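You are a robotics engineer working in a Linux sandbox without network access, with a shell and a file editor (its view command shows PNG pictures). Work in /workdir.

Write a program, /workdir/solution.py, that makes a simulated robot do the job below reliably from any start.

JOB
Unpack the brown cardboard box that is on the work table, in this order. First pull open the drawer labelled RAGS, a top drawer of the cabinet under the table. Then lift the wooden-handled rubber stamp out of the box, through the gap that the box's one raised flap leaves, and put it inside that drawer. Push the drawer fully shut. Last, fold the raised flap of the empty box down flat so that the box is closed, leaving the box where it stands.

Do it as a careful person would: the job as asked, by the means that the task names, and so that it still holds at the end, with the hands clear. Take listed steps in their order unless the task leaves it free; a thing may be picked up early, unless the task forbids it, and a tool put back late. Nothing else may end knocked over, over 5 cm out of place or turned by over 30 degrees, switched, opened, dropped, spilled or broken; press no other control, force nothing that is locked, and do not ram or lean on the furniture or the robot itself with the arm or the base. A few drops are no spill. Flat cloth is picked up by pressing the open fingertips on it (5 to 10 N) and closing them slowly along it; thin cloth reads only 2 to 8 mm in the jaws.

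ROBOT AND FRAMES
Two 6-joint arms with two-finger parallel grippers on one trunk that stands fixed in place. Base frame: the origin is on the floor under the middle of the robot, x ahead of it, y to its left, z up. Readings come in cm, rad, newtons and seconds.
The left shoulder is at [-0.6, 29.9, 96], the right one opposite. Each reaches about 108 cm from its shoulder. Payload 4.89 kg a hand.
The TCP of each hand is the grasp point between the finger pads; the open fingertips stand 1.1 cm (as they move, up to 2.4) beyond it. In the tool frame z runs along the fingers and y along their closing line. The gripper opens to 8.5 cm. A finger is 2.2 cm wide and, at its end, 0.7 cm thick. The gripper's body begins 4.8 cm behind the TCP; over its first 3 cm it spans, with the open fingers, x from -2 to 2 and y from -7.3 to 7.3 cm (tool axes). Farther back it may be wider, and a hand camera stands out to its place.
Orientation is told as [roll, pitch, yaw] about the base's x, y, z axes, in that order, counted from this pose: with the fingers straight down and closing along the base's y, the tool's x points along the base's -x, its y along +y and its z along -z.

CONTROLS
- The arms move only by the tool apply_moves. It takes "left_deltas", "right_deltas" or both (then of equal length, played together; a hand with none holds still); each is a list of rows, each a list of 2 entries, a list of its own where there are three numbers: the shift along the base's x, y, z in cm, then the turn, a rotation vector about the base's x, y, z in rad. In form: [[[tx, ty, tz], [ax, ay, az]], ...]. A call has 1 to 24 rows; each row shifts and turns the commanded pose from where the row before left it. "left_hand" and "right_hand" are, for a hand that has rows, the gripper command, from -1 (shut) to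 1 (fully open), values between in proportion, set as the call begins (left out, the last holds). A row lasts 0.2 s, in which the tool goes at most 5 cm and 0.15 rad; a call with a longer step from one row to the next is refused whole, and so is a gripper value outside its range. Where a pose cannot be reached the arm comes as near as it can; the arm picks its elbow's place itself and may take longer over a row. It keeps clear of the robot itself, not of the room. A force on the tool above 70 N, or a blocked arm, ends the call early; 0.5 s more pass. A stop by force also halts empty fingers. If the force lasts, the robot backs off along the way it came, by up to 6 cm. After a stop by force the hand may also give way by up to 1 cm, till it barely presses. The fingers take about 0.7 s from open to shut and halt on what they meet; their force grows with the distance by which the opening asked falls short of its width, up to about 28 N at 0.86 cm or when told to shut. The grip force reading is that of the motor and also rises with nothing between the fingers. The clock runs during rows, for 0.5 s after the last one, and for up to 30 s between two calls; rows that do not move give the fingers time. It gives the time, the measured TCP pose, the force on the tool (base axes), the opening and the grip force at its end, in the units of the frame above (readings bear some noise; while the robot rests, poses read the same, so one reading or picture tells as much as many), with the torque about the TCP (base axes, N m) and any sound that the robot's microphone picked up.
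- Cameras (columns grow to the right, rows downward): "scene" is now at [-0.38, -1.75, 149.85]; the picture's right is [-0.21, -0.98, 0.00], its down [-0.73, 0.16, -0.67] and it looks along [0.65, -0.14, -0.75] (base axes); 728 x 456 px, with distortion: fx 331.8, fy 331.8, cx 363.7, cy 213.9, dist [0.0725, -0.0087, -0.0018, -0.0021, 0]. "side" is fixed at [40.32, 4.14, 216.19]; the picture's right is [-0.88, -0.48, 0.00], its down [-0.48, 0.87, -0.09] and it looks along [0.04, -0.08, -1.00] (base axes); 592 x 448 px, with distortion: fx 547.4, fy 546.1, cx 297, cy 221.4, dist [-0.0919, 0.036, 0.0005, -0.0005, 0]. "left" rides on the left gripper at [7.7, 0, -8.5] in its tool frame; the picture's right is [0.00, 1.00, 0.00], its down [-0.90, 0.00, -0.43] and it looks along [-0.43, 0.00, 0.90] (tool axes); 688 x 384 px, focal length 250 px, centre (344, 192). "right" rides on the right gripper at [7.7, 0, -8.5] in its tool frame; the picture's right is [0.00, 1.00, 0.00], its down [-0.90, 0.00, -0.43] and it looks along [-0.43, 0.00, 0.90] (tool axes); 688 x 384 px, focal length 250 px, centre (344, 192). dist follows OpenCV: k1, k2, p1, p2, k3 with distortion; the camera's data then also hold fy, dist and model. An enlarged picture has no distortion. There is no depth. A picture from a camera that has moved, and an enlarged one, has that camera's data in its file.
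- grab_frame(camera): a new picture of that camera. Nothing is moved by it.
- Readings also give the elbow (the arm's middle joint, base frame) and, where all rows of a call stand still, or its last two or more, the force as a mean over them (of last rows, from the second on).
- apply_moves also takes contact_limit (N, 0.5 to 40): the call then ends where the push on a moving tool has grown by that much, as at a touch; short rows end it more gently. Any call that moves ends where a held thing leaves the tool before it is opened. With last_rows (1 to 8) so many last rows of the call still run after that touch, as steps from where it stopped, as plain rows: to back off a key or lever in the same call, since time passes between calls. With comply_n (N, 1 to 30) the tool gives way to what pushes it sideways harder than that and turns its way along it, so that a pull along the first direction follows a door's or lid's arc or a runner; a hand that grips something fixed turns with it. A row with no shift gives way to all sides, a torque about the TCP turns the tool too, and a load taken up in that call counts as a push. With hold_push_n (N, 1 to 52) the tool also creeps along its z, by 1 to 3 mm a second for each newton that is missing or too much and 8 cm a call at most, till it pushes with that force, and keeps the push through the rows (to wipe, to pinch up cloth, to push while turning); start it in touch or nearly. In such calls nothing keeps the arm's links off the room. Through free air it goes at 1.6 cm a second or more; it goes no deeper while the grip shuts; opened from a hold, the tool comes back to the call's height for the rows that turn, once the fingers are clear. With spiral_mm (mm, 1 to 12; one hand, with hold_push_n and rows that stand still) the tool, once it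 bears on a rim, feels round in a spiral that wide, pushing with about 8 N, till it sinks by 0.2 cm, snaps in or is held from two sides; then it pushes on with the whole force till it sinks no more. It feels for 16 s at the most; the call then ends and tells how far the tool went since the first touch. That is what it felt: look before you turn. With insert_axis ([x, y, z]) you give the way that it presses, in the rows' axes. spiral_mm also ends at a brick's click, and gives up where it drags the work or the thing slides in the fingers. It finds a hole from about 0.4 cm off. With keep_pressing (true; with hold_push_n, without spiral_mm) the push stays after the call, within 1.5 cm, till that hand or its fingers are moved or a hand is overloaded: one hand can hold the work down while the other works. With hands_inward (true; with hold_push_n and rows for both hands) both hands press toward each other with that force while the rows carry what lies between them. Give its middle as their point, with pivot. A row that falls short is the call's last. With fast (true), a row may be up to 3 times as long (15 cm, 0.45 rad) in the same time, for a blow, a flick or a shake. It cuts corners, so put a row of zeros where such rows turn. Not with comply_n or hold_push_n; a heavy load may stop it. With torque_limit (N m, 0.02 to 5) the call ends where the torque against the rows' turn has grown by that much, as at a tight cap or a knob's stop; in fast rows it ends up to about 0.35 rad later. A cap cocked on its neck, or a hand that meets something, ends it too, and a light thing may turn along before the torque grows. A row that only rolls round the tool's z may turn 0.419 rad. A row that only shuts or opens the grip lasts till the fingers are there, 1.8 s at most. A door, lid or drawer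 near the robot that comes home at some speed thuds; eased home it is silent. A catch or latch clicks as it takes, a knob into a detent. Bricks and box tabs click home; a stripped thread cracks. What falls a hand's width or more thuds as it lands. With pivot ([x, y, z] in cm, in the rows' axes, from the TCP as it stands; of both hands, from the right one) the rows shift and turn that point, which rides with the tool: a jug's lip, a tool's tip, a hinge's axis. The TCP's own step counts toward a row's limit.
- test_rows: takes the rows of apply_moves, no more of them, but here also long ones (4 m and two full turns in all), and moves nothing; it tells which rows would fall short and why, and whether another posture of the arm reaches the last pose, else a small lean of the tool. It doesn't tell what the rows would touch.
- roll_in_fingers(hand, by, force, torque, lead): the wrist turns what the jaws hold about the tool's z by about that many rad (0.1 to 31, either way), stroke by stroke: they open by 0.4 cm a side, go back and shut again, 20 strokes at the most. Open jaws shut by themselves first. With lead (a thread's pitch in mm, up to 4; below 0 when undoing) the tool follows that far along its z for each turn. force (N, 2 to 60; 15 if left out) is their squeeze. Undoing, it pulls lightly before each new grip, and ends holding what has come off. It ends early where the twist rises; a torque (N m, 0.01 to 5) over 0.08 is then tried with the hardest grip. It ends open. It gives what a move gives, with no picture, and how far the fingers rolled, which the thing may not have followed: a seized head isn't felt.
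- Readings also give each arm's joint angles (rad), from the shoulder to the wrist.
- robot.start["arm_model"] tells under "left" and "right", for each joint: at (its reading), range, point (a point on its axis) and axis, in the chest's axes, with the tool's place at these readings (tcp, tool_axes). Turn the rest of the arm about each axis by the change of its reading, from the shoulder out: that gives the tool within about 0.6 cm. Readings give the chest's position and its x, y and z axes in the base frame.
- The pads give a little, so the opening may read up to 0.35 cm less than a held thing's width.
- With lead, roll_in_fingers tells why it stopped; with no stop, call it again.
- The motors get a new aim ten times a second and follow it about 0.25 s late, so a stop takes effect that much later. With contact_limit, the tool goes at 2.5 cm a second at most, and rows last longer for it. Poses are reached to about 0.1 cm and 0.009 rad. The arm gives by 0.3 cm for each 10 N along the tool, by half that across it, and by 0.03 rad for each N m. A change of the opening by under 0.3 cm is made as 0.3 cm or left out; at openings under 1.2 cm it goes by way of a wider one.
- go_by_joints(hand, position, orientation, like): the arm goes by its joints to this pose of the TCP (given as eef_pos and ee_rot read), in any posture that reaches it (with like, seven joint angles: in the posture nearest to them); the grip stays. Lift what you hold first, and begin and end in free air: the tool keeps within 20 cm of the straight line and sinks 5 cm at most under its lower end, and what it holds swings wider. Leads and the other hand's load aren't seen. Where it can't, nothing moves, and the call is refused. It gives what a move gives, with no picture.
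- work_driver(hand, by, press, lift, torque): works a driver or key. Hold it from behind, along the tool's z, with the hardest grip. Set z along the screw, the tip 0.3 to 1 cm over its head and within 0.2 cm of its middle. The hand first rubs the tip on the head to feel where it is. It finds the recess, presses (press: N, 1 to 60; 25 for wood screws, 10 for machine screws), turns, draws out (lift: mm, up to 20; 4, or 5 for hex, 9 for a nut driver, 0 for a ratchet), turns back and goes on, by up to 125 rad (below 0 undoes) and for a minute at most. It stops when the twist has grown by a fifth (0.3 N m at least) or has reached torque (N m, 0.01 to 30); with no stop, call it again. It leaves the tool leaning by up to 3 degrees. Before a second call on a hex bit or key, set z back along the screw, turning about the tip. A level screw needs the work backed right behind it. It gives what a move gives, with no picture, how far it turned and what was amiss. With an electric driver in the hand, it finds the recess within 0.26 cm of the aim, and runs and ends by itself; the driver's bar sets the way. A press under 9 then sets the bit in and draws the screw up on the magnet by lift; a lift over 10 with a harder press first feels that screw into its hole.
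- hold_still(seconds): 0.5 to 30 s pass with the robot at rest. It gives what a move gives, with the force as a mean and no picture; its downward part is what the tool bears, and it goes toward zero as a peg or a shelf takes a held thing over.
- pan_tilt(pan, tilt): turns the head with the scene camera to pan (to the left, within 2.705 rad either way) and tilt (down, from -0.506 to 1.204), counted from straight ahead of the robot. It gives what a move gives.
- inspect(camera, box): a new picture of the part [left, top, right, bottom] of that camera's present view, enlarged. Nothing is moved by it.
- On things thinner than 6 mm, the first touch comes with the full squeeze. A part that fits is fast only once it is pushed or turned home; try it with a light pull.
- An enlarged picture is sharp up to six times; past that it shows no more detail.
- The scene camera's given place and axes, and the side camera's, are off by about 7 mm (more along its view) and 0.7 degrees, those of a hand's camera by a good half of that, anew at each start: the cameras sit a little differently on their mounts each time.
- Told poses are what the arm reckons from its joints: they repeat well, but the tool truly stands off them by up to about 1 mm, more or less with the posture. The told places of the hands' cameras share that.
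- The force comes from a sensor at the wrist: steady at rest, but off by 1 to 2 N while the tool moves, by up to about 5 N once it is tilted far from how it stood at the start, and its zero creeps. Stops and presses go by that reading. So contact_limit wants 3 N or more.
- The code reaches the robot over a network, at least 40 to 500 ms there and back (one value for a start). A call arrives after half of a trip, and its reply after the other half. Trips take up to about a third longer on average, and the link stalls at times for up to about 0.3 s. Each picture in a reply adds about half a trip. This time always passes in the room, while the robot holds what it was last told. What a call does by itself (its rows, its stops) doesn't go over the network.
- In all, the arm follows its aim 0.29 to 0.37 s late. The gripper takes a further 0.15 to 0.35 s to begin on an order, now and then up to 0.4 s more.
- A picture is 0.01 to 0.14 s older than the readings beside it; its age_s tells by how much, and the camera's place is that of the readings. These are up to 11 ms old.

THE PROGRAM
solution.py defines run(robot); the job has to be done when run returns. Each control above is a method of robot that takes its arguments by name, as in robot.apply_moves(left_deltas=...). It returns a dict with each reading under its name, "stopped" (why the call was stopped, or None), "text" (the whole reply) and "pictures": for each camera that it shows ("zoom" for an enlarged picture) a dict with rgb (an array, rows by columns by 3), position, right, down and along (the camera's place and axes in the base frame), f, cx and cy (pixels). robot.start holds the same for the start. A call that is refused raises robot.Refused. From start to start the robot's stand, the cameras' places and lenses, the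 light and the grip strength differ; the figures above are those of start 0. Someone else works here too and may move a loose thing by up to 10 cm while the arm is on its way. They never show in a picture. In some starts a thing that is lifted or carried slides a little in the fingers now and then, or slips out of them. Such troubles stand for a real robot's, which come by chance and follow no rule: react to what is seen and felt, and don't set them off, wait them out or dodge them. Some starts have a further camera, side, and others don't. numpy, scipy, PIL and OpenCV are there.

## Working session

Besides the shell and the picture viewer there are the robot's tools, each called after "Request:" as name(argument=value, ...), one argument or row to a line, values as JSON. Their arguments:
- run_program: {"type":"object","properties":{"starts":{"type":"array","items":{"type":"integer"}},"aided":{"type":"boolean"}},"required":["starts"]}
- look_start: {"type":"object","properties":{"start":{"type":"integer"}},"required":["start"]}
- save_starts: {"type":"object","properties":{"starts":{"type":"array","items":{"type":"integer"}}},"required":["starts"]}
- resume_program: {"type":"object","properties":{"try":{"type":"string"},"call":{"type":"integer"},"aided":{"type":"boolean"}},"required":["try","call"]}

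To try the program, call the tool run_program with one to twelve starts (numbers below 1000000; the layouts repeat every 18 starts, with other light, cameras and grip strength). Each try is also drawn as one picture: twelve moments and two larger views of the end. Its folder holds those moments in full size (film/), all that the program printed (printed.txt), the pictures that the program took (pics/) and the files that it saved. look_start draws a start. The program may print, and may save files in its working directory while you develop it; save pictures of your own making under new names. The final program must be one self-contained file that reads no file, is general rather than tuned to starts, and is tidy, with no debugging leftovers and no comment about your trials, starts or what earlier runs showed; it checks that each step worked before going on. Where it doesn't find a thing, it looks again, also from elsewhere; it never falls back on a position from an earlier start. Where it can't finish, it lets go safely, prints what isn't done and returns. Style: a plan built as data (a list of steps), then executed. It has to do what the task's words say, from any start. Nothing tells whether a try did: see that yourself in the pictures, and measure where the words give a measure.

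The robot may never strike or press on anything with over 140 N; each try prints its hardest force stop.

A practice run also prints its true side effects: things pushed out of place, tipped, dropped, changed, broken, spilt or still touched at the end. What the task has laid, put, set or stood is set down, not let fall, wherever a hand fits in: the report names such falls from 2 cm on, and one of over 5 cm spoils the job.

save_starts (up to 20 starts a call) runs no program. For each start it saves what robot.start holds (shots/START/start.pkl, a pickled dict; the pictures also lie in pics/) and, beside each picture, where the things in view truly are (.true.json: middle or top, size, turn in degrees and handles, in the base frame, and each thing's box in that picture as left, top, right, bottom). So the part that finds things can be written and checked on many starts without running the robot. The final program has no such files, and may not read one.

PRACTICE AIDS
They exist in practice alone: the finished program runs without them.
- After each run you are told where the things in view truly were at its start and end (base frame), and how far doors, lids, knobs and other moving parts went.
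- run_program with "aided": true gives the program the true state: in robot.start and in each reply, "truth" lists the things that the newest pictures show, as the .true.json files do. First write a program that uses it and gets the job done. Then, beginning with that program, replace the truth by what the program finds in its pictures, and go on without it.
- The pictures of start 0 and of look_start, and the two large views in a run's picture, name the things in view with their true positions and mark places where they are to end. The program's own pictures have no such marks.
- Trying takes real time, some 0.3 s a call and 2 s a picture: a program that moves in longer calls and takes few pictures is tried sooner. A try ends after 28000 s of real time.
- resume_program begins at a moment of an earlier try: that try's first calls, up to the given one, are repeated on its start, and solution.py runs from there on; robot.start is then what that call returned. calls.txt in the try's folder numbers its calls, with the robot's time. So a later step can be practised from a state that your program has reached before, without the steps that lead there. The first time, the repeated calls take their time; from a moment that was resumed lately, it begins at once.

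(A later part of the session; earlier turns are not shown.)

```bash
cd /workdir; cat src/a_head.py src/b_drawer.py
```

```text
"""Unpack the box: open the RAGS drawer, move the stamp into it, shut it, fold the flap down.

Lengths are in cm and angles in rad, in the robot's base frame unless a name says otherwise.
"""
from collections import namedtuple
from itertools import product

import cv2
import numpy as np
from scipy.ndimage import map_coordinates
from scipy.optimize import minimize
from scipy.spatial.transform import Rotation

LABEL = "RAGS"
UP = np.array([0.0, 0.0, 1.0])
SIDES = {"left": 1, "right": -1}

# The gripper, in its tool frame.
FULL_OPENING = 8.52
TOOL_DOWN = np.diag([-1.0, 1.0, -1.0])
CAMERA_PLACE = np.array([7.7, 0.0, -8.5])
CAMERA_AXES = np.array([[0.0, 1.0, 0.0], [-0.903, 0.0, -0.43], [-0.43, 0.0, 0.903]])
TIP_NEAR_EDGE = np.array([1.1, 0.0, 0.9])
TIP_FAR_EDGE = np.array([-0.8, 0.0, 0.9])


class Trouble(Exception):
    """A step did not work."""


# ---------------------------------------------------------------- geometry

def unit(v):
    v = np.asarray(v, float)
    return v / np.linalg.norm(v, axis=-1, keepdims=True)


def turn(axis, angle):
    return Rotation.from_rotvec(np.asarray(axis, float) * angle).as_matrix()


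def heading(yaw):
    return np.array([np.cos(yaw), np.sin(yaw), 0.0])


def lean_to(yaw, angle):
    """The direction that is that angle off straight down, towards the heading yaw."""
    return np.sin(angle) * heading(yaw) - np.cos(angle) * UP


def swing(z):
    """The shortest turn from straight down to z."""
    axis = np.cross(-UP, z)
    return turn(axis / (np.linalg.norm(axis) + 1e-12), np.arctan2(np.linalg.norm(axis), -z[2]))


def tool_axes(z, twist):
    """The tool's axes as columns: fingers along z, twisted from having the camera towards the robot."""
    return swing(z) @ turn(UP, twist) @ TOOL_DOWN


def twist_of(axes):
    level = swing(axes[:, 2]).T @ axes @ TOOL_DOWN
    return np.arctan2(level[1, 0], level[0, 0])


def line(a, b, count):
    return np.linspace(np.asarray(a, float), np.asarray(b, float), count)


def grid(*ranges):
    return np.stack(np.meshgrid(*ranges, indexing="ij"), -1).reshape(-1, len(ranges))


def span(half, step):
    count = int(round(half / step))
    return np.arange(-count, count + 1) * step


def best_of(options):
    """Of pairs of a score and a thing, the thing that scores highest."""
    return max(options, key=lambda option: option[0])[1]


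def climb(score, start, steps, rounds=2):
    """The parameters near start with the highest score, and that score."""
    best, steps = np.asarray(start, float), np.asarray(steps, float)
    size = len(best)
    for scale in 0.5 ** np.arange(rounds):
        simplex = np.vstack([np.zeros(size), np.eye(size) * scale])
        found = minimize(lambda d: -score(best + d * steps), simplex[0], method="Nelder-Mead",
                         options={"initial_simplex": simplex, "xatol": 0.03, "fatol": np.inf,
                                  "maxfev": 120 * size, "adaptive": True})
        best = best + found.x * steps
    return best, -found.fun


# ---------------------------------------------------------------- pictures

def blur(image, sigma):
    return cv2.GaussianBlur(np.asarray(image, np.float32), (0, 0), sigma)


def disc(size):
    return cv2.getStructuringElement(cv2.MORPH_ELLIPSE, (int(size) | 1, int(size) | 1))


def blobs(mask):
    """The mask's connected parts as arrays of (column, row), the largest first."""
    count, labels, stats, _ = cv2.connectedComponentsWithStats(mask.astype(np.uint8))
    order = 1 + np.argsort(-stats[1:count, cv2.CC_STAT_AREA])
    return [np.argwhere(labels == k)[:, ::-1] for k in order[:40]]


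def white_of(picture):
    """The colour that this camera gives to the room's bright grey surfaces."""
    pixels = picture["rgb"][::3, ::3].reshape(-1, 3).astype(float)
    level = pixels.sum(1)
    return np.median(pixels[level >= np.percentile(level, 65)], axis=0)


def mount_error(pictures):
    """Where a hand's camera sits off its told place (its own axes), as far as its open fingertips tell."""
    first = pictures[0]
    red = blur(np.max([p["rgb"][..., 0] for p in pictures], axis=0), 0.8)
    near, far = (CAMERA_AXES @ (edge - CAMERA_PLACE) for edge in (TIP_NEAR_EDGE, TIP_FAR_EDGE))
    top, left = int(first["cy"] + 0.03 * first["f"]), int(first["cx"] - 0.52 * first["f"])
    zone = red[top:int(top + 0.44 * first["f"]), left:int(left + 1.04 * first["f"])]
    dark = zone < np.percentile(zone, [10, 60]).mean()
    tips = blobs(cv2.morphologyEx(dark.astype(np.uint8), cv2.MORPH_OPEN, np.ones((5, 5), np.uint8)))[:2]
    if len(tips) < 2:
        return np.zeros(3)
    one, other = sorted(tips, key=lambda tip: tip[:, 0].mean())
    inner = np.array([one[:, 0].max() + 0.5, other[:, 0].min() - 0.5]) + left
    row = (one[:, 1].min() + other[:, 1].min()) / 2 - 0.5 + top
    depth = first["f"] * FULL_OPENING / max(inner[1] - inner[0], 1.0)
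    error = np.array([(first["cx"] - inner.mean()) * depth / first["f"],
                      near[1] - (row - first["cy"]) * (depth + near[2] - far[2]) / first["f"],
                      far[2] - depth])
    return error if np.linalg.norm(error) < 2.2 else np.zeros(3)


class View:
    """An undistorted, colour-balanced picture together with its camera."""

    def __init__(self, picture, white, error=None):
        self.axes = np.array([picture["right"], picture["down"], picture["along"]], float)
        self.place = np.asarray(picture["position"], float)
        self.f = float(picture["f"])
        self.centre = np.array([picture["cx"], picture["cy"]], float)
        rgb = np.ascontiguousarray(picture["rgb"])
        if picture.get("dist") is not None:
            told = np.array([[self.f, 0, self.centre[0]], [0, picture.get("fy", self.f), self.centre[1]], [0, 0, 1]])
            ideal = np.array([[self.f, 0, self.centre[0]], [0, self.f, self.centre[1]], [0, 0, 1]])
            rgb = cv2.undistort(rgb, told, np.asarray(picture["dist"], float), None, ideal)
        self.rgb = (rgb / white).astype(np.float32)
        self.grey = self.rgb.mean(2)
        self.limits = np.array(self.grey.shape[::-1]) - 3.0
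        self.edge_maps = {}
        if error is not None:
            self.place = self.place + error @ self.axes
            tip = CAMERA_AXES @ (TIP_NEAR_EDGE + [0, 0, 1.3] - CAMERA_PLACE) - error
            self.limits[1] = min(self.limits[1], self.centre[1] + self.f * tip[1] / tip[2] - 2)

    def project(self, points):
        local = (np.asarray(points) - self.place) @ self.axes.T
        return self.centre + self.f * local[..., :2] / np.maximum(local[..., 2:], 0.5)

    def rays(self, pixels):
        flat = (np.asarray(pixels, float) - self.centre) / self.f
        return unit(np.concatenate([flat, np.ones_like(flat[..., :1])], -1) @ self.axes)

    def at_height(self, pixels, z):
        rays = self.rays(pixels)
        return self.place + rays * (z - self.place[2]) / rays[..., 2:]

    def pixels_per_cm(self, point):
        return self.f / np.linalg.norm(point - self.place)

    def sample(self, image, points):
        pixels = self.project(points)
        return map_coordinates(image, [pixels[..., 1], pixels[..., 0]], order=1)

    def darkness(self, width):
        """1 on dark things up to width pixels across, else 0."""
        grey = blur(self.grey, width / 12)
        around = cv2.morphologyEx(grey, cv2.MORPH_CLOSE, np.ones((int(width) | 1,) * 2, np.uint8))
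        return np.clip((0.76 - grey / np.maximum(around, 0.2)) / 0.15, 0, 1)

    def cardboard(self):
        """1 on brown, -1 on other colours, 0 where it is too dark to tell."""
        red, green, blue = cv2.split(blur(self.rgb, 0.7))
        brown = np.clip(((red - blue) / (red + blue + 0.02) - 0.13) / 0.04, -1, 1)
        brown[green - blue < 0.25 * (red - blue)] = -1
        return brown * np.where(brown > 0, 1, np.clip((self.grey - 0.3) / 0.15, 0, 1))

    def edges(self, sigma):
        """Each pixel's edge as a complex number: strength up to 1, twice the normal's angle."""
        if sigma not in self.edge_maps:
            level = np.log(blur(self.rgb, 0.8) + 0.06)
            slope = cv2.Sobel(level, cv2.CV_32F, 1, 0) / 8 + 1j * cv2.Sobel(level, cv2.CV_32F, 0, 1) / 8
            edge = (slope ** 2).mean(2) / ((np.abs(slope) ** 2).mean(2) + 0.03 ** 2)
            self.edge_maps[sigma] = blur(edge.real, sigma) + 1j * blur(edge.imag, sigma)
        return self.edge_maps[sigma]

    def edge_along(self, points, tangents):
        """What edges gives for clear edges that run through these points along these tangents."""
        step = self.project(points + 0.05 * tangents) - self.project(points)
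        normal = step[..., 1] - 1j * step[..., 0]
        return (normal / (np.abs(normal) + 1e-9)) ** 2

    def edge_match(self, points, tangents, sigma):
        return (self.sample(self.edges(sigma), points) * np.conj(self.edge_along(points, tangents))).real

    def cover(self, evidence, solids):
        """The sum of evidence (a map at half size) under these convex solids."""
        mask = np.zeros(evidence.shape, np.uint8)
        for corners in solids:
            outline = np.clip((self.project(corners) - 0.5) / 2, -2000, 2000)
            cv2.fillConvexPoly(mask, cv2.convexHull(np.round(outline * 16).astype(np.int32)), 255, cv2.LINE_AA, 4)
        return float(np.vdot(mask.astype(np.float32), evidence)) / 255


def crossing(views, pixels):
    """The point nearest to the rays through one pixel of each view."""
    across = [np.eye(3) - np.outer(ray, ray) for ray in map(View.rays, views, pixels)]
    return np.linalg.solve(sum(across), sum(a @ view.place for a, view in zip(across, views)))


# ---------------------------------------------------------------- the drawer

class Handle(namedtuple("Handle", "x y z yaw half")):
    """A level U-shaped handle: the middle of its bar, the way into the cabinet, half its length."""

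    @property
    def middle(self):
        return np.array(self[:3])

    @property
    def inward(self):
        return heading(self.yaw)

    @property
    def along(self):
        return heading(self.yaw + np.pi / 2)

    def pulled(self, distance):
        return Handle(*(self.middle - distance * self.inward), self.yaw, self.half)

    def points(self):
        end = self.along * self.half
        legs = [line(s * end + self.inward, s * end + 3 * self.inward, 6) for s in (-1, 1)]
        return self.middle + np.vstack([line(-0.9 * end, 0.9 * end, 12)] + legs)


def handle_candidates(view):
    """The two ends of the bar of each wide, dark, U-shaped thing in the head's picture."""
    solid = cv2.morphologyEx((view.darkness(15) > 0.5).astype(np.uint8), cv2.MORPH_OPEN, np.ones((3, 3), np.uint8))
    found = []
    for blob in blobs(solid):
        width, height = np.ptp(blob, axis=0) + 1
        if not (35 < width < 170 and 6 < height < 0.5 * width and len(blob) < 0.65 * width * height):
            continue
        middle = blob[np.abs(blob[:, 0] - blob[:, 0].mean()) < 0.25 * width]
        bar = np.polyfit(middle[:, 0], middle[:, 1], 1)
        if np.std(middle[:, 1] - np.polyval(bar, middle[:, 0])) > 3:
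            continue
        columns = blob[np.abs(blob[:, 1] - np.polyval(bar, blob[:, 0])) < 3, 0]
        ends = np.array([columns.min() + 1.5, columns.max() - 1.5])
        found.append(np.column_stack([ends, np.polyval(bar, ends)]))
    return found


def handle_at(view, ends, z):
    left, right = view.at_height(ends, z)
    across = left - right
    return Handle(*(left + right) / 2, np.arctan2(-across[0], across[1]), np.linalg.norm(across) / 2)


def label_window(ends, view):
    """The part of the view that holds the handle and the drawer's front above it."""
    corners = ends.mean(0) + np.ptp(ends[:, 0]) * np.array([[-0.8, -0.7], [0.8, 0.3]])
    return np.clip(corners, 0, view.limits).astype(int).ravel().tolist()


def word_shape(ink):
    rows, columns = np.nonzero(ink > 0.5)
    word = ink[rows.min():rows.max() + 1, columns.min():columns.max() + 1].astype(np.float32)
    shape = blur(cv2.resize(word, (72, 20), interpolation=cv2.INTER_AREA), 1.3)
    return unit((shape - shape.mean()).ravel() + 1e-9)


def label_match(zoom, handle, word):
    """How well the writing over the handle matches the word (1 at best)."""
    canvas = np.zeros((90, 70 * len(word)), np.uint8)
    cv2.putText(canvas, word, (10, 70), cv2.FONT_HERSHEY_SIMPLEX, 2.2, 255, 9, cv2.LINE_AA)
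    wanted = word_shape(canvas / 255)
    across, up = np.meshgrid(np.linspace(0.85, -0.85, 340), np.linspace(1.0, 0.2, 160))
    front = handle.middle + handle.half * (across[..., None] * handle.along + up[..., None] * UP + 0.4 * handle.inward)
    grey = zoom.sample(zoom.grey, front)
    ink = np.clip((0.85 - grey / max(np.median(grey), 0.05)) / 0.4, 0, 1)
    best = 0.0
    for blob in blobs(cv2.dilate((ink > 0.5).astype(np.uint8), np.ones((1, 15), np.uint8)))[:4]:
        (left, top), (right, bottom) = blob.min(0), blob.max(0)
        if 0.5 * len(word) < (right - left) / (bottom - top + 1) < 1.7 * len(word) and bottom - top > 8:
            best = max(best, float(wanted @ word_shape(ink[top:bottom + 1, left:right + 1])))
    return best


def range_handle(head, ends, views):
    """Slide the handle along the head's line of sight till the other views show it too."""
    ridges = [blur(view.darkness(17), 2.5) for view in views]
    options = [handle_at(head, ends, z) for z in np.arange(head.place[2] - 120, head.place[2] - 30, 0.5)]
    options = [option for option in options if 4 < option.half < 20]
    points = np.array([option.points() for option in options])
    shifts = grid(span(1.5, 0.75), span(1.5, 0.75), [0.0])
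    scores = np.prod([view.sample(ridge, points[:, None] + shifts[:, None]).mean(2)
                      for view, ridge in zip(views, ridges)], axis=0)
    best, shift = np.unravel_index(scores.argmax(), scores.shape)
    return Handle(*(options[best].middle + shifts[shift]), *options[best][3:])


def fit_handle(guess, views, reach=3.5):
    """The handle near the guess that the views agree on, and the share of it that they all show."""
    scales = [view.pixels_per_cm(guess.middle) for view in views]
    masks = [view.darkness(3.2 * scale) for view, scale in zip(views, scales)]
    ridges = [blur(mask, 0.5 * scale) for mask, scale in zip(masks, scales)]

    def score(points):
        return sum(view.sample(ridge, points).mean(-1) for view, ridge in zip(views, ridges))

    shifts = grid(*[span(reach, 0.5)] * 3)
    shift = shifts[score(guess.points() + shifts[:, None]).argmax()]
    best, _ = climb(lambda p: score(Handle(*p).points()), [*(guess.middle + shift), *guess[3:]],
                    [0.3, 0.3, 0.3, 0.03, 0.3])
    handle = Handle(*best)
    return handle, min(view.sample(mask, handle.points()).mean() for view, mask in zip(views, masks))


def freest(view, spots):
    """Of these spots on a drawer's floor, the one with the least about it, the middle ones first."""
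    rgb = blur(view.rgb, 1.0)
    colour = np.ptp(rgb, axis=2) / (rgb.mean(2) + 0.1)
    clutter = np.clip((colour - 0.25) / 0.15, 0, 1) + 0.3 * np.abs(view.edges(1.5))
    patch = grid(span(7, 0.5), span(7, 0.5), [0.0])
    weights = np.exp(-(patch ** 2).sum(1) / 18)
    cost = view.sample(clutter, spots[:, None] + patch) @ weights / weights.sum()
    return spots[np.argmin(cost + 0.0003 * ((spots - spots.mean(0)) ** 2).sum(1))]
```

```bash
cd /workdir; cat src/c_box.py src/d_stamp.py src/e_grasp.py
```

```text
# ---------------------------------------------------------------- the box

CARD_THICKNESS = 0.35


class Box(namedtuple("Box", "x y z yaw half depth bottom fold")):
    """A slotted carton, placed by the middle of the near flap's hinge.

    yaw is the way from that hinge to the back, half is half the hinge's length, bottom is the
    level it stands on, and fold is the flap's angle: 0 when it stands upright, a quarter turn
    when it lies flat on the box. All four flaps are half as long as the box is deep.
    """

    @property
    def hinge(self):
        return np.array(self[:3])

    @property
    def axes(self):
        return turn(UP, self.yaw)

    @property
    def height(self):
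        return self.z - self.bottom

    @property
    def flap(self):
        return self.depth / 2

    @property
    def gap_half(self):
        return self.half - self.flap

    @property
    def gap_depth(self):
        return self.flap - CARD_THICKNESS

    @property
    def gap_middle(self):
        return self.place([self.gap_depth / 2, 0, 0])

    @property
    def gap_corners(self):
        """The corners of the gap, a little within its rim."""
        return self.place(grid([0.4, self.gap_depth - 0.2], [0.5 - self.gap_half, self.gap_half - 0.5], [0.0]))

    def place(self, local):
        return self.hinge + np.asarray(local, float) @ self.axes.T

    def local(self, points):
        return (points - self.hinge) @ self.axes

    def on_flap(self, radius, fold, off=0.0):
        """In the box's axes: a point that far from the hinge and off the flap's outer face."""
        return np.array([radius * np.sin(fold) - off * np.cos(fold), 0, radius * np.cos(fold) + off * np.sin(fold)])

    def solids(self):
        side, end = np.array([0, self.half, 0]), self.on_flap(self.flap, self.fold)
        body = grid([0, self.depth], [-self.half, self.half], [-self.height, 0])
        return [self.place(body), self.place([side, -side, end + side, end - side])]

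    def top_edges(self):
        """The edges that show from above, as pairs of ends in the box's axes."""
        end = self.on_flap(self.flap, self.fold)
        edges = [([self.flap, -self.half, 0.2], [self.flap, self.half, 0.2]),
                 ([self.flap, -self.gap_half, 0.2], [self.flap, self.gap_half, 0.2]),
                 ([self.depth, -self.half, 0], [self.depth, self.half, 0]),
                 (end - [0, self.half, 0], end + [0, self.half, 0])]
        for s in (-1, 1):
            edges += [([0.5, s * self.gap_half, -0.3], [self.flap, s * self.gap_half, -0.3]),
                      ([0, s * self.half, 0], [self.depth, s * self.half, 0]),
                      ([0, s * self.half, 0], end + [0, s * self.half, 0])]
        return np.array(edges, float)


def box_score(views, weights):
    maps = [cv2.resize(view.cardboard(), None, fx=0.5, fy=0.5, interpolation=cv2.INTER_AREA) for view in views]

    def score(box):
        solids = box.solids()
        return sum(weight * view.cover(evidence, solids) for view, evidence, weight in zip(views, maps, weights))
    return score


def plausible(box):
    return 7 < box.flap < box.half - 2 < 40 and 4 < box.height < 30 and abs(box.yaw) < 0.8 and -1.2 < box.fold < 1.7


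def find_box(views, yaw):
    """The carton whose outline covers the brown in all views, or None."""
    parts = [blobs(cv2.morphologyEx((view.cardboard() > 0).astype(np.uint8), cv2.MORPH_OPEN, disc(7)))[:2]
             for view in views]
    best_miss, middle, size = 8.0, None, None
    for choice in product(*parts):
        if min(map(len, choice)) < 1500:
            continue
        pixels = [part.mean(0) for part in choice]
        point = crossing(views, pixels)
        miss = max(np.linalg.norm(view.project(point) - pixel) / view.pixels_per_cm(point)
                   for view, pixel in zip(views, pixels))
        if miss < best_miss:
            best_miss, middle = miss, point
            size = np.ptp(choice[0][:, 0]) / views[0].pixels_per_cm(point)
    if middle is None:
        return None
    score = box_score(views, [0.3] + [1.0] * (len(views) - 1))
    fits = [climb(lambda p: score(Box(*p)) if plausible(Box(*p)) else -1e9,
                  [*(middle - 0.15 * size * heading(yaw)), yaw, 0.45 * size, depth * size, middle[2] - 0.3 * size, 0.0],
                  [2, 2, 2, 0.08, 2, 3, 2, 0.15], rounds=3) for depth in (0.5, 0.7)]
    box = Box(*max(fits, key=lambda fit: fit[1])[0])
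    return box if plausible(box) else None


def follow_box(box, views):
    """The same carton where the views now show it, with its flap as it now stands."""
    score = box_score(views, [1.0] * len(views))

    def moved(p):
        return box._replace(x=p[0], y=p[1], yaw=p[2], fold=p[3])

    fits = [climb(lambda p: score(moved(p)), [box.x, box.y, box.yaw, box.fold + more], [2, 2, 0.08, 0.15])
            for more in (0.0, -0.35)]
    return moved(max(fits, key=lambda fit: fit[1])[0])


def top_match(box, views, sigma):
    """How well the carton's upper edges lie on those in views from above."""
    ends = box.place(box.top_edges())
    points = np.linspace(ends[:, 0], ends[:, 1], 24)[1:-1]
    tangents = np.broadcast_to(unit(ends[:, 1] - ends[:, 0]), points.shape)
    return np.mean([view.edge_match(points, tangents, sigma).mean() for view in views])


def refine_box(box, views, free):
    """Adjust the free measures till the carton's upper edges match the views. Also gives that match."""
    steps = np.array([{"yaw": 0.04, "fold": 0.08}.get(name, 1.0) for name in free])

    def match(trial, sigma):
        return top_match(trial, views, sigma) if plausible(trial) else -1.0

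    def climbed(start, sigma):
        def trial(values):
            return start._replace(**dict(zip(free, values)))
        return trial(climb(lambda p: match(trial(p), sigma), [getattr(start, n) for n in free], steps * sigma / 10)[0])

    box = climbed(box, 8)
    for sigma in (4, 1.5):
        for wider in (-1, 1) if "half" in free else (0,):
            box = max((box._replace(y=box.y + aside, half=box.half + wider * aside) for aside in span(5, 0.08)),
                      key=lambda trial: match(trial, sigma))
        box = climbed(box, sigma)
    return box, match(box, 1.5)


# ---------------------------------------------------------------- the stamp

# An office stamp, in its own axes: from the middle of its rubber face, z along its handle.
BLOCK = np.array([6.2, 3.2, 1.75])
WOOD = np.array([0, 0, 0.92]), np.array([3.05, 1.48, 0.64]), 0.15  # middle, half size, bevel
RUBBER = np.array([0, 0, 0.14]), np.array([2.95, 1.4, 0.14]), 0.0
KNOB_HEIGHT, KNOB_RADIUS = 6.15, 1.58
NECK = np.array([[1.9, 0.72], [3.4, 0.68], [5.4, 1.4]])

# For sliding it on its side: where its friction acts, and points on the face, shoulder, end, neck and knob.
FRICTION_MIDDLE, FRICTION_RADIUS = 2.4, 2.6
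FLANKS = [([2.1, 0.7, 0], [0, 0, 1]), ([2.1, 0.7, 1.75], [0, 0, -1]), ([3.1, 0.7, 0.9], [-1, 0, 0]),
          ([1.1, 0, 4.2], [-0.92, 0, 0.39]), ([1.58, 0.1, 6.15], [-1, 0, 0])]

# The ways it can rest: its turn, and how high its knob then is.
RESTS = {"upright": (np.eye(3), KNOB_HEIGHT),
         "on its side": (turn([1, 0, 0], np.pi / 2), KNOB_RADIUS),
         "on its end": (turn([0, 1, 0], np.radians(107)), KNOB_RADIUS)}


class Stamp(namedtuple("Stamp", "x y z yaw rest")):
    """The stamp, placed by the middle of its knob."""

    @property
    def knob(self):
        return np.array(self[:3])

    @property
    def axes(self):
        return turn(UP, self.yaw) @ RESTS[self.rest][0]

    @property
    def ground(self):
        return self.z - RESTS[self.rest][1]

    @property
    def block_tops(self):
        """Places on the upper face of the block, when the stamp is lying."""
        if self.rest == "on its end":
            return self.place([[-BLOCK[0] / 2, 0, BLOCK[2] / 2]])
        return self.place([[aside, BLOCK[1] / 2, BLOCK[2] / 2] for aside in (-2.2, 2.2, -1.3, 1.3, -2.8, 2.8)])

    @property
    def flanks(self):
        """Points where it can be pushed when it lies on its side, each with the way into it."""
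        return [(self.place(np.multiply(point, [s, 1, 1])), self.axes @ np.multiply(way, [s, 1, 1]))
                for point, way in FLANKS for s in (-1, 1)]

    def pushed(self, point, shift):
        """The lying stamp after this point of it is shifted: it swings towards trailing behind the point."""
        lever = (point - self.place([0, 0, FRICTION_MIDDLE])) * [1, 1, 0]
        before = np.arctan2(np.cross(shift, lever)[2], shift @ lever)
        decay = np.linalg.norm(shift) * np.linalg.norm(lever) / (FRICTION_RADIUS ** 2 + lever @ lever)
        angle = 2 * np.arctan(np.tan(before / 2) * np.exp(-decay)) - before
        return Stamp(*(point + shift + turn(UP, angle) @ (self.knob - point)), self.yaw + angle, self.rest)

    def place(self, local):
        return self.knob + (np.asarray(local, float) - [0, 0, KNOB_HEIGHT]) @ self.axes.T

    def in_block(self, points):
        local = (points - self.place([0, 0, BLOCK[2] / 2])) @ self.axes
        return (np.abs(local) < BLOCK / 2 + 0.1).all(-1)

    def outline(self, eye):
        """The points and tangents of the edges that show from the eye."""
        knob = np.array([0, 0, KNOB_HEIGHT])
        eye = knob + (eye - self.knob) @ self.axes
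        sight = unit(knob - eye)
        across = unit(np.cross(UP, sight))
        pairs = [[[0, 0, z] + s * r * across for z, r in NECK[k:k + 2]] for s, k in product((-1, 1), range(2))]
        for k, s, t in product(range(3), (-1, 1), (-1, 1)):
            signs, way = np.roll([0, s, t], k), np.eye(3)[k]
            for middle, half, bevel in (WOOD, RUBBER):
                facing = (signs * (eye - middle) > half).sum()
                if facing == 1 or (facing == 2 and not bevel):
                    out = unit(np.cross(way, middle + signs * half - eye))
                    edge = middle + signs * (half - bevel) + bevel * np.sign(out @ signs) * out
                    pairs.append([edge + e * (half - 0.3).clip(0) * way for e in (-1, 1)])
        counts = [int(np.linalg.norm(np.cross(b - a, sight)) / 0.4) for a, b in pairs]
        angles = np.linspace(0, 2 * np.pi, 32, endpoint=False)[:, None]
        spokes = np.cos(angles) * across + np.sin(angles) * np.cross(sight, across)
        spokes = spokes[spokes[:, 2] > -0.45]
        points = np.vstack([knob + KNOB_RADIUS * spokes, *(line(a, b, n) for (a, b), n in zip(pairs, counts))])
        tangents = np.vstack([np.cross(sight, spokes), np.repeat([b - a for a, b in pairs], counts, axis=0)])

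        back = unit(eye - points) + 1e-9
        past_knob = np.linalg.norm(np.cross(back, knob - points), axis=1)
        by_knob = (past_knob < KNOB_RADIUS - 0.1) & ((knob - points) @ sight < 0)
        middle, half, bevel = WOOD
        enters, leaves = np.sort([(middle + e * (half - 0.7 * bevel) - points) / back for e in (-1, 1)], axis=0)
        shown = ~by_knob & (leaves.min(1) < enters.max(1).clip(0))
        return self.place(points[shown]), unit(tangents[shown]) @ self.axes.T


def stamp_scorer(views, window, sigma):
    """Scores a stamp, at many shifts, by the edges that the views show through the window (None: all round).

    Matches that all run one way count for less, since any straight crease or rim would give them.
    """
    maps = []
    for view in views:
        shown = np.full(view.grey.shape, window is None, np.float32)
        if window is not None:
            cv2.fillConvexPoly(shown, cv2.convexHull(np.round(view.project(window)).astype(np.int32)), 1)
        shown[int(view.limits[1]):] = 0
        edges = view.edges(0.5) * shown
        maps.append(blur(np.dstack([edges.real, edges.imag, shown]), sigma))

    def score(stamp, shifts):
        total, count = 0.0, 40.0
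        for view, image in zip(views, maps):
            points, tangents = stamp.outline(view.place)
            wanted = view.edge_along(points, tangents)
            pixels = view.project((points + shifts[:, None]).astype(np.float32)).astype(np.float32)
            found = cv2.remap(image, pixels, None, cv2.INTER_LINEAR)
            matches = found[..., 0] * wanted.real + found[..., 1] * wanted.imag
            total = total + matches.sum(1) - 0.6 * np.abs(matches @ wanted)
            count = count + found[..., 2].sum(1)
        best = np.argmax(total / count)
        return Stamp(*(stamp.knob + shifts[best]), *stamp[3:]), (total / count)[best]
    return score


def find_stamp(views, middle, reach, slack, window=None):
    """The stamp that matches best on the ground within reach (x, y) and slack (z) of the middle, and its match."""
    def ranked(score, stamps, shifts):
        return sorted((score(stamp, shifts) for stamp in stamps), key=lambda fit: -fit[1])

    def sharpened(stamp):
        shifts = grid(span(0.6, 0.1), span(0.6, 0.1), span(min(slack, 0.8), 0.2))
        return ranked(fine, [stamp._replace(yaw=stamp.yaw + more) for more in span(0.16, 0.04)], shifts)[0]

    coarse, fine = stamp_scorer(views, window, 2.5), stamp_scorer(views, window, 1.0)
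    stamps = [Stamp(*(middle + height * UP), yaw, rest) for rest, (_, height) in RESTS.items()
              for yaw in np.arange(0, np.pi if rest == "upright" else 2 * np.pi, np.pi / 12)]
    guesses = ranked(coarse, stamps, grid(span(reach[0], 0.5), span(reach[1], 0.5), span(slack - 0.4, 1.0)))
    return max((sharpened(stamp) for stamp, _ in guesses[:8]), key=lambda fit: fit[1])


# ---------------------------------------------------------------- where the hand fits

# Half the hand's width along its closing line: a row for each opening, a column for each
# distance behind the grasp point. Farther back stand its body and its camera.
OPENINGS = [0.0, 3.2, 4.7, 6.5]
DEPTHS = [1.0, 3.0, 4.0, 5.0, 6.0, 7.0, 8.5]
HALF_WIDTHS = np.array([[1.6, 3.5, 4.3, 5.1, 5.9, 6.0, 6.0],
                        [3.1, 4.8, 5.2, 5.6, 6.1, 6.5, 6.5],
                        [3.8, 5.5, 5.7, 6.0, 6.25, 6.5, 6.6],
                        [4.6, 6.2, 6.4, 6.5, 6.55, 6.65, 6.7]])
BODY_CORNERS = [(9.3, 1.4), (3.0, 3.0), (-3.0, 3.0), (-5.5, 1.8)]
TIP_HALF = (1.1, 0.7)
SHOULDER = np.array([-0.6, 29.9, 96.0])
WRIST_BEHIND, WRIST_RADIUS, WRIST_REACH = 24.2, 4.2, 88.5

# Twists of the hand: closing towards the robot, and closing along the gap's diagonal.
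SQUARE, DIAGONAL = np.pi / 2, np.radians(124)
STAND_OFF = 3.5
AMPLE_ROOM = 0.3

Pose = namedtuple("Pose", "place axes opening room")


def tip_reach(opening):
    """How far the fingertips stand beyond the grasp point."""
    return np.interp(opening, OPENINGS, [2.4, 2.35, 2.15, 1.8])


def hand_points(places, turns, opening):
    """For each pose of the tool, points along the edges of what the hand sweeps as it comes in along its fingers."""
    widths = [np.interp(opening, OPENINGS, column) for column in HALF_WIDTHS.T]
    depths = np.arange(-tip_reach(opening), DEPTHS[-1] + STAND_OFF, 0.45)
    outer = np.interp(depths, [depths[0], *DEPTHS], [opening / 2 + 0.7, *widths])
    parts = [np.column_stack([np.full_like(depths, x), outer, -depths]) for x in (-1.2, 1.2)]
    parts += [line([x, 1.5 + opening / 4, -3.5], [x, 2.5, -8.3], 10) for x in (-1.85, 1.85)]
    parts += [line([x, y, -8.3], [x, y, -19], 16) for x, y in BODY_CORNERS]
    half = np.vstack(parts)
    return places[:, None] + np.vstack([half, half * [1, -1, 1]]) @ np.swapaxes(turns, 1, 2)


def room_in_box(box, side, places, turns, opening):
    """For each pose of the tool in the box, the least room that the box and the arm's reach leave."""
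    x, y, z = np.moveaxis(box.local(hand_points(places, turns, opening)), -1, 0)
    lid = np.inf
    for inside, level in ((box.gap_depth - x, 0.6), (box.gap_half - np.abs(y), -0.1)):
        off = np.maximum(z - level, -1.2 - z)
        lid = np.minimum(lid, np.where(off > 0, np.maximum(off, inside), inside))
    flap_top = box.flap * np.cos(box.fold)
    front = np.where(z < 0, x, x * np.cos(box.fold) - z * np.sin(box.fold)) - 0.1
    front = np.maximum(front, z - flap_top - 0.25)
    wrists = places - WRIST_BEHIND * turns[:, :, 2]
    return np.min([lid.min(1), front.min(1), z.min(1) + box.height - 0.5,
                   wrists[:, 2] - WRIST_RADIUS - box.z - flap_top,
                   WRIST_REACH - np.linalg.norm(wrists - SHOULDER * [1, side, 1], axis=1)], axis=0)


def tool_turns(yaw, twists):
    """Many ways to lean the hand at these twists, and how far each leans."""
    steps = np.unique(np.outer([-1, 1], np.radians([0, 2, 4, 7, 10, 14, 19, 25, 32, 39])))
    leans = [(yaw + np.arctan2(y, x), np.hypot(x, y)) for x, y in grid(steps, steps) if np.hypot(x, y) < 0.71]
    swings = np.array([swing(lean_to(*lean)) for lean in leans])
    turns = swings[:, None] @ np.array([tool_axes(-UP, yaw + twist) for twist in twists])
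    return turns.reshape(-1, 3, 3), np.repeat([angle for _, angle in leans], len(twists))


def best_pose(box, side, places, turns, opening, costs):
    """Of these poses, the one that best joins room for the hand and low cost. Gives its merit too."""
    room = room_in_box(box, side, places, turns, opening)
    merits = 6 * np.minimum(room, AMPLE_ROOM) - costs
    best = merits.argmax()
    return merits[best], Pose(places[best], turns[best], opening, room[best])


def holds(stamp, turns):
    """The ways to hold the stamp, the firmest first: the tool's places, the turns that suit, the opening."""
    across, closing, fingers = np.moveaxis(turns, 2, 0)
    handle = stamp.axes[:, 2]
    along = np.abs(closing @ handle)

    def by_knob(back, aside, off_centre, least_opening):
        places = stamp.knob - back * fingers + aside * across + off_centre * closing
        return places, along < 0.6, least_opening + 2 * abs(off_centre)

    def by_block(top, skew):
        opening = (BLOCK[2] + 2 * TIP_HALF[0] * np.sin(skew)) / np.cos(skew) + 1.4
        tips = top - np.outer(0.8 + BLOCK[2] / 2 * np.abs(closing[:, 2]), UP) + 0.5 * fingers
        by_neck = tips + (opening + TIP_HALF[1]) / 2 * closing * np.sign(closing @ handle)[:, None]
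        clear = np.linalg.norm(np.cross(by_neck - stamp.knob, handle), axis=1) > 2.05
        return tips - tip_reach(opening) * fingers, clear & (along > np.cos(skew)), opening

    if stamp.rest == "upright":
        return [by_knob(0.2, 0, 0, 4.7), by_knob(0.9, 0, 0, 4.2), *(by_knob(1.5, a, 0, 3.9) for a in (0, -0.7, 0.7))]
    return [*(by_block(top, skew) for skew in (0.2, 0.35, 0.5) for top in stamp.block_tops),
            *(by_knob(1.7, aside, off, 3.9) for off in sorted(span(1.2, 0.4), key=abs) for aside in (0, -0.7, 0.7))]


def best_grip(stamp, box, side):
    """The grip that best joins a firm hold, an easy pose and room for the hand."""
    twists = DIAGONAL + np.radians(np.arange(-72, 37, 6))
    turns, leans = tool_turns(box.yaw, -side * twists)
    costs = 2 * leans + 0.3 * np.resize(np.abs(twists - DIAGONAL), len(leans))
    per_rank = 0.4 if stamp.rest == "upright" else 0.01
    return best_of(best_pose(box, side, places[suits], turns[suits], opening, costs[suits] + per_rank * rank)
                   for rank, (places, suits, opening) in enumerate(holds(stamp, turns)) if suits.any())


def awkwardness(stamp, box):
    """How far the lying stamp is from where the hand can take it by its block or knob; up to 1 is good."""
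    block, knob = (stamp.place([[0, 0, BLOCK[2] / 2], [0, 0, KNOB_HEIGHT]]) - box.gap_middle) @ box.axes
    slant = np.arccos(min(abs(stamp.axes[:, 2] @ box.axes[:, 0]), 1))
    by_block = np.linalg.norm([block[0] / 2.2, block[1] / 3.2, (slant - 0.55) / 0.35])
    by_knob = np.linalg.norm([knob[0] / 1.8, knob[1] / 1.2, (np.pi / 2 - slant) / 0.5]) + 0.3
    under_lid = np.linalg.norm((2 * block + knob)[:2] / 3) - 3.5
    return min(by_block, by_knob) + max(under_lid, 0)


def best_push(stamp, box, side):
    """The first and last pose of shut fingertips that slide the lying stamp to where it is less awkward, or None."""
    def beside(point, inward, twists, shift, cost):
        """The best pose with the tips as deep as the point and just short of it, moved on by the shift."""
        turns, leans = tool_turns(box.yaw, twists)
        fingers = grid(span(TIP_HALF[0], 0.55), span(TIP_HALF[1], 0.7), -np.arange(0, 4, 0.25)) @ turns.swapaxes(1, 2)
        lowest = fingers[..., 2].min(1, keepdims=True)
        nearest = np.where(fingers[..., 2] < lowest + 1, fingers @ inward, -np.inf).max(1, keepdims=True)
        tips = point - lowest * UP - (nearest + 0.35) * inward
        clash = stamp.in_block(tips[:, None] + fingers).any(1)
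        return best_pose(box, side, tips + shift - tip_reach(0) * turns[:, :, 2], turns, 0, leans + cost + 10 * clash)

    options = []
    for point, inward in stamp.flanks:
        merit, first = beside(point, inward, np.radians([-115, -90, -65, 65, 90, 115]), 0, 0)
        strokes = []
        for slant, length in product(span(0.7, 0.35), (1.5, 2.5, 3.5, 5, 7)):
            shift = length * turn(UP, slant) @ inward
            after = stamp.pushed(point, shift)
            if abs(after.yaw - stamp.yaw - slant) < 0.8 and awkwardness(after, box) < awkwardness(stamp, box) - 0.2:
                strokes.append((2 * awkwardness(after, box), shift))
        for cost, shift in sorted(strokes, key=lambda stroke: stroke[0])[:6]:
            more, last = beside(point, inward, [twist_of(first.axes) - box.yaw], shift + 0.3 * inward, cost)
            if min(first.room, last.room) > -0.2:
                options.append((merit + more, (first, last)))
    return best_of(options) if options else None


def gap_shift(stamp, grip, axes, box):
    """How far off the gap's middle the tool has to rise, turned to axes, for the held stamp to pass."""
    corners = np.vstack([stamp.place(grid(*np.outer(BLOCK[:2], [-0.5, 0.5]), [0, BLOCK[2]])),
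                         stamp.knob + KNOB_RADIUS * unit(grid(*[[-1, -0.3, 0.3, 1]] * 3))])
    spread = ((corners - grip.place) @ grip.axes @ axes.T @ box.axes)[:, :2]
    room = np.array([box.gap_depth / 2, box.gap_half]) - 1.1
    return box.axes[:, :2] @ np.clip(0, -room - spread.min(0), room - spread.max(0))
```

```bash
cd /workdir; cat src/f_robot.py src/h_plan.py; sed -n 1,170p src/g_steps.py
```

```text
# ---------------------------------------------------------------- the robot

class Body:
    """The robot, its newest readings and what is known of its cameras."""

    def __init__(self, robot):
        self.robot = robot
        self.readings = robot.start
        self.whites = {}
        self.errors = {}

    def call(self, control, **arguments):
        self.readings = getattr(self.robot, control)(**arguments)
        return self.readings["stopped"]

    def picture(self, camera):
        return self.robot.grab_frame(camera=camera)["pictures"][camera]

    def first_views(self):
        """Views from the head and both open hands, which also give the cameras' colour casts and mounts."""
        pictures = {camera: self.picture(camera) for camera in ("scene", *SIDES)}
        for camera, picture in pictures.items():
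            self.whites[camera] = white_of(picture)
            if camera in SIDES:
                self.errors[camera] = mount_error([self.robot.start["pictures"].get(camera, picture), picture])
        return [self.view(camera, picture) for camera, picture in pictures.items()]

    def view(self, camera, picture=None):
        return View(picture or self.picture(camera), self.whites[camera], self.errors.get(camera))

    def zoom(self, window):
        return View(self.robot.inspect(camera="scene", box=window)["pictures"]["zoom"], self.whites["scene"])


class Arm:
    def __init__(self, body, hand):
        self.body, self.hand, self.side = body, hand, SIDES[hand]
        self.asked = FULL_OPENING

    @property
    def place(self):
        return np.array(self.body.readings[self.hand + "_eef_pos"], float)

    @property
    def axes(self):
        return Rotation.from_euler("xyz", self.body.readings[self.hand + "_ee_rot"]).as_matrix() @ TOOL_DOWN

    @property
    def opening(self):
        return self.body.readings[self.hand + "_opening"]

    @property
    def holding(self):
        """Whether something keeps the fingers wider apart than they were told to be."""
        return self.opening > self.asked + 0.6

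    def view(self):
        return self.body.view(self.hand)

    def rows(self, places, axes=None, step=2.5, count=None):
        """Rows through these places that turn the tool evenly to axes, never by way of a half twist."""
        corners = np.vstack([self.place, places])
        along = np.concatenate([[0], np.cumsum(np.linalg.norm(np.diff(corners, axis=0), axis=1) + 1e-6)])
        first, last = self.axes, self.axes if axes is None else axes
        twists = twist_of(first), twist_of(last)
        angle = abs(twists[1] - twists[0]) + np.arccos(np.clip(first[:, 2] @ last[:, 2], -1, 1))
        shares = np.linspace(0, 1, (count or int(max(along[-1] / step, angle / 0.12)) + 1) + 1)
        path = np.column_stack([np.interp(shares * along[-1], along, c) for c in corners.T])
        turns = [tool_axes(unit((1 - s) * first[:, 2] + s * last[:, 2]), np.interp(s, [0, 1], twists)) for s in shares]
        return [[shift.tolist(), Rotation.from_matrix(b @ a.T).as_rotvec().tolist()]
                for shift, a, b in zip(np.diff(path, axis=0), turns, turns[1:])]

    def order(self, rows, opening):
        """This arm's arguments for apply_moves."""
        if opening is None:
            return {self.hand + "_deltas": rows}
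        self.asked = float(min(opening, FULL_OPENING))
        return {self.hand + "_deltas": rows, self.hand + "_hand": 2 * self.asked / FULL_OPENING - 1}

    def play(self, rows, opening=None, **options):
        """Run the rows; gives the reason if they were stopped."""
        for first in range(0, len(rows), 24):
            stopped = self.body.call("apply_moves", **self.order(rows[first:first + 24], opening), **options)
            if stopped:
                return stopped
        return None

    def move(self, places, axes=None, step=2.5, **options):
        """Go through free air; a stop on the way, or falling short, is trouble."""
        stopped = self.play(self.rows(places, axes, step), **options)
        if stopped:
            raise Trouble(stopped)
        if np.linalg.norm(self.place - np.atleast_2d(places)[-1]) > 1.5:
            raise Trouble(f"the {self.hand} arm fell short of its aim")

    def feel(self, places, limit, step=0.25, axes=None):
        """Creep on till something is touched; tells whether it was."""
        return bool(self.play(self.rows(places, axes, step), contact_limit=limit))

    def grip(self, opening, **options):
        self.play([[[0.0] * 3, [0.0] * 3]] * 7, opening, **options)


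# ---------------------------------------------------------------- the plan

# A step may fail so many times in a row; after a failure the plan goes on from again_from.
# It is passed over where needless_if holds.
Step = namedtuple("Step", "goal action tries again_from needless_if", defaults=[None, None])

PLAN = [
    Step("find the drawer and the box", survey, len(OUTLOOKS)),
    Step("pull the drawer open", open_drawer, 3),
    Step("find room in the drawer", choose_spot, 2),
    Step("find the stamp", look_for_stamp, len(SEARCHES)),
    Step("get at the stamp", plan_grip, 8, look_for_stamp, seen_in_drawer),
    Step("lift the stamp out of the box", lift_stamp, 6, look_for_stamp, seen_in_drawer),
    Step("set the stamp down in the drawer", set_stamp_down, 4, look_for_stamp, seen_in_drawer),
    Step("see that the stamp is in the drawer", see_stamp_in_drawer, 3, None, seen_in_drawer),
    Step("push the drawer shut", shut_drawer, 3),
    Step("fold the flap down", fold_flap, 3),
    Step("press the lid flat", press_lid, 2),
    Step("see that the box is closed", see_box_closed, 3, fold_flap),
    Step("take the hands clear", withdraw, 2),
]


def execute(plan, job, setbacks):
    """Do the steps in their order, again where they fail. Gives the steps that are not done."""
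    actions = [step.action for step in plan]
    failures = [0] * len(plan)
    index = 0
    while index < len(plan):
        step = plan[index]
        try:
            if not (step.needless_if and step.needless_if(job)):
                step.action(job, failures[index])
        except setbacks as trouble:
            print(f"Trouble trying to {step.goal}: {trouble}")
            failures[index] += 1
            if failures[index] == step.tries:
                break
            index = actions.index(step.again_from or step.action)
        else:
            failures[index] = 0
            index += 1
    return plan[index:]


def let_go(job, attempt):
    """Free the working hand of whatever it holds, and lift it clear."""
    arm = job.arm
    if arm is None:
        return
    if job.on_handle:
        let_go_of_handle(job)
    elif arm.holding:
        put_down(job)
    fly(job, arm.place, SQUARE)


RETREAT = [
    Step("let go safely", let_go, 2),
    Step("take the hands clear", withdraw, 2),
]


def run(robot):
    job, setbacks = Job(robot), (Trouble, robot.Refused)
    undone = execute(PLAN, job, setbacks)
    if undone:
        execute(RETREAT, job, setbacks)
        print("Not done:", "; ".join(step.goal for step in undone))
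    else:
        print("The job is done.")
# ---------------------------------------------------------------- getting about

CRUISE_LEAN = np.radians(20)

# Forces (N) that end a move: where a contact is sought or likely, and where there should be none.
TOUCH, KNOCK = 4, 8

# Where to look from, try by try: the head's pan and tilt, and the place of the left hand.
OUTLOOKS = [(0.0, 0.8, [30, 29, 130]), (0.0, 0.95, [36, 33, 126]),
            (-0.5, 0.85, [30, 29, 130]), (0.5, 0.85, [30, 29, 130])]


class Job:
    """What has been found and done so far."""

    def __init__(self, robot):
        self.body = Body(robot)
        self.arms = [Arm(self.body, hand) for hand in SIDES]
        self.arm = None          # the arm that does the work
        self.handle = None       # the handle of the shut drawer
        self.home = None         # the tool's place when it holds that handle
        self.drawn = 0.0         # how far the drawer is out
        self.on_handle = False   # whether the fingers are round the handle
        self.spot = None         # the place on the drawer's floor for the stamp
        self.box = None
        self.stamp = None
        self.grip = None
        self.wanted_room = 0.15  # the room that the hand should have in the box

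    def axes(self, twist, lean=0.0):
        """The tool's axes with the fingers down or leaning ahead, and the camera twisted to the outer side."""
        return tool_axes(lean_to(self.handle.yaw, lean), self.handle.yaw - self.arm.side * twist)

    def in_front(self, point):
        """Whether the point is on the robot's side of the table's edge."""
        return (point - self.handle.middle) @ self.handle.inward < 3.0

    def in_box(self, point):
        return not self.in_front(point) and point[2] < self.box.z


def level_with(point, z):
    return np.array([point[0], point[1], z])


def straightened(axes):
    return tool_axes(-UP, twist_of(axes))


def fly(job, goal, twist):
    """Rise till the hand, and the stamp in it, pass over the raised flap, and go till over the goal."""
    arm, box = job.arm, job.box
    height = box.z + box.flap + 9.5
    if job.in_box(arm.place):
        arm.feel(arm.place - 2 * arm.axes[:, 2], KNOCK, step=0.5)
        arm.feel(box.gap_middle + 3 * UP, KNOCK, step=0.5, axes=straightened(arm.axes))
    if arm.place[2] < height - 3:
        arm.move(level_with(arm.place - job.handle.inward, height),
                 tool_axes(lean_to(job.handle.yaw, CRUISE_LEAN), twist_of(arm.axes)))
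    arm.move(level_with(goal, height), job.axes(twist, CRUISE_LEAN))


def go_before_table(job, goal, axes, **options):
    """Go to a place in front of the table, over the raised flap and the open drawer."""
    arm, clear = job.arm, job.handle.z + 22
    if not job.in_front(arm.place):
        fly(job, goal, SQUARE)
    arm.move([level_with(point, max(point[2], clear)) for point in (arm.place, goal)], axes, **options)
    if goal[2] < clear:
        arm.move(goal)


def stand_back(job, pan, place):
    """Take both hands up beside the head's view, open and looking at the table."""
    arguments = {}
    for arm in job.arms:
        yaw = pan - 0.5 * arm.side
        rows = arm.rows(np.multiply(place, [1, arm.side, 1]), tool_axes(lean_to(yaw, 0.55), yaw), count=22)
        arguments.update(arm.order(rows, FULL_OPENING))
    stopped = job.body.call("apply_moves", **arguments)
    if stopped:
        raise Trouble(stopped)


def put_down(job):
    """Lower the held stamp till a second touch shows that it stands on something, and let go."""
    arm, before = job.arm, np.inf
    while before - arm.place[2] > 0.3:
        before = arm.place[2]
        touched = arm.feel(level_with(arm.place, job.spot[2] - 1), 3.5)
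        if not arm.holding:
            raise Trouble("the stamp has slipped out of the fingers")
        if not touched:
            raise Trouble("nothing was felt under the stamp")
    arm.grip(arm.opening + (0.8 if job.in_box(arm.place) else 2.2))


def survey(job, attempt):
    """Find the labelled drawer and the box from afar, and choose the arm."""
    body = job.body
    pan, tilt, place = OUTLOOKS[attempt]
    stand_back(job, pan, place)
    body.call("pan_tilt", pan=pan, tilt=tilt)
    head, *hands = body.first_views()
    for ends in sorted(handle_candidates(head), key=lambda ends: ends[:, 1].mean()):
        guess = handle_at(head, ends, head.place[2] - 70)
        if label_match(body.zoom(label_window(ends, head)), guess, LABEL) > 0.5:
            break
    else:
        raise Trouble(f"no drawer labelled {LABEL} is in sight")
    job.handle = range_handle(head, ends, hands)
    job.box = find_box([head, *hands], job.handle.yaw)
    if job.box is None:
        raise Trouble("no cardboard box is in sight")
    job.arm = max(job.arms, key=lambda arm: arm.side * job.box.gap_middle[1])


def withdraw(job, attempt):
    stand_back(job, 0.0, OUTLOOKS[0][2])


# ---------------------------------------------------------------- working the drawer

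HANDLE_LEAN = np.radians(42)
HANDLE_OPENING = 4.2
PULL = 22.0


def sight_handle(job, guess, stations):
    """Measure the handle in close views, taken at these leans and distances."""
    views = []
    for lean, back in stations:
        place, axes = guess.middle - back * lean_to(guess.yaw, lean), job.axes(SQUARE, min(lean, HANDLE_LEAN))
        if views:
            job.arm.move(place, axes)
        else:
            go_before_table(job, place, axes, opening=HANDLE_OPENING)
        views.append(job.arm.view())
    handle, share = fit_handle(guess, views)
    if share < 0.7:
        raise Trouble("the handle does not show where it should be")
    return handle


def find_drawer_again(job):
    """Measure from above how far the drawer is out."""
    handle = sight_handle(job, job.handle.pulled(job.drawn), [(0.2, 26), (0.55, 22)])
    job.drawn = (job.handle.middle - handle.middle) @ job.handle.inward


def take_handle(job, place):
    arm, axes = job.arm, job.axes(SQUARE, HANDLE_LEAN)
    if np.linalg.norm(arm.place - place) > 20:
        go_before_table(job, place - 5 * axes[:, 2], axes, opening=HANDLE_OPENING)
    else:
        arm.move(place - 5 * axes[:, 2], axes)
    arm.feel(place, KNOCK, step=0.5)
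    job.on_handle = True
    arm.grip(0, comply_n=3)
    if not arm.holding or arm.opening > 3:
        let_go_of_handle(job)
        raise Trouble("the fingers missed the handle")


def let_go_of_handle(job):
    job.arm.grip(HANDLE_OPENING)
    job.on_handle = False
    job.arm.move(job.arm.place - 4 * job.arm.axes[:, 2])
```

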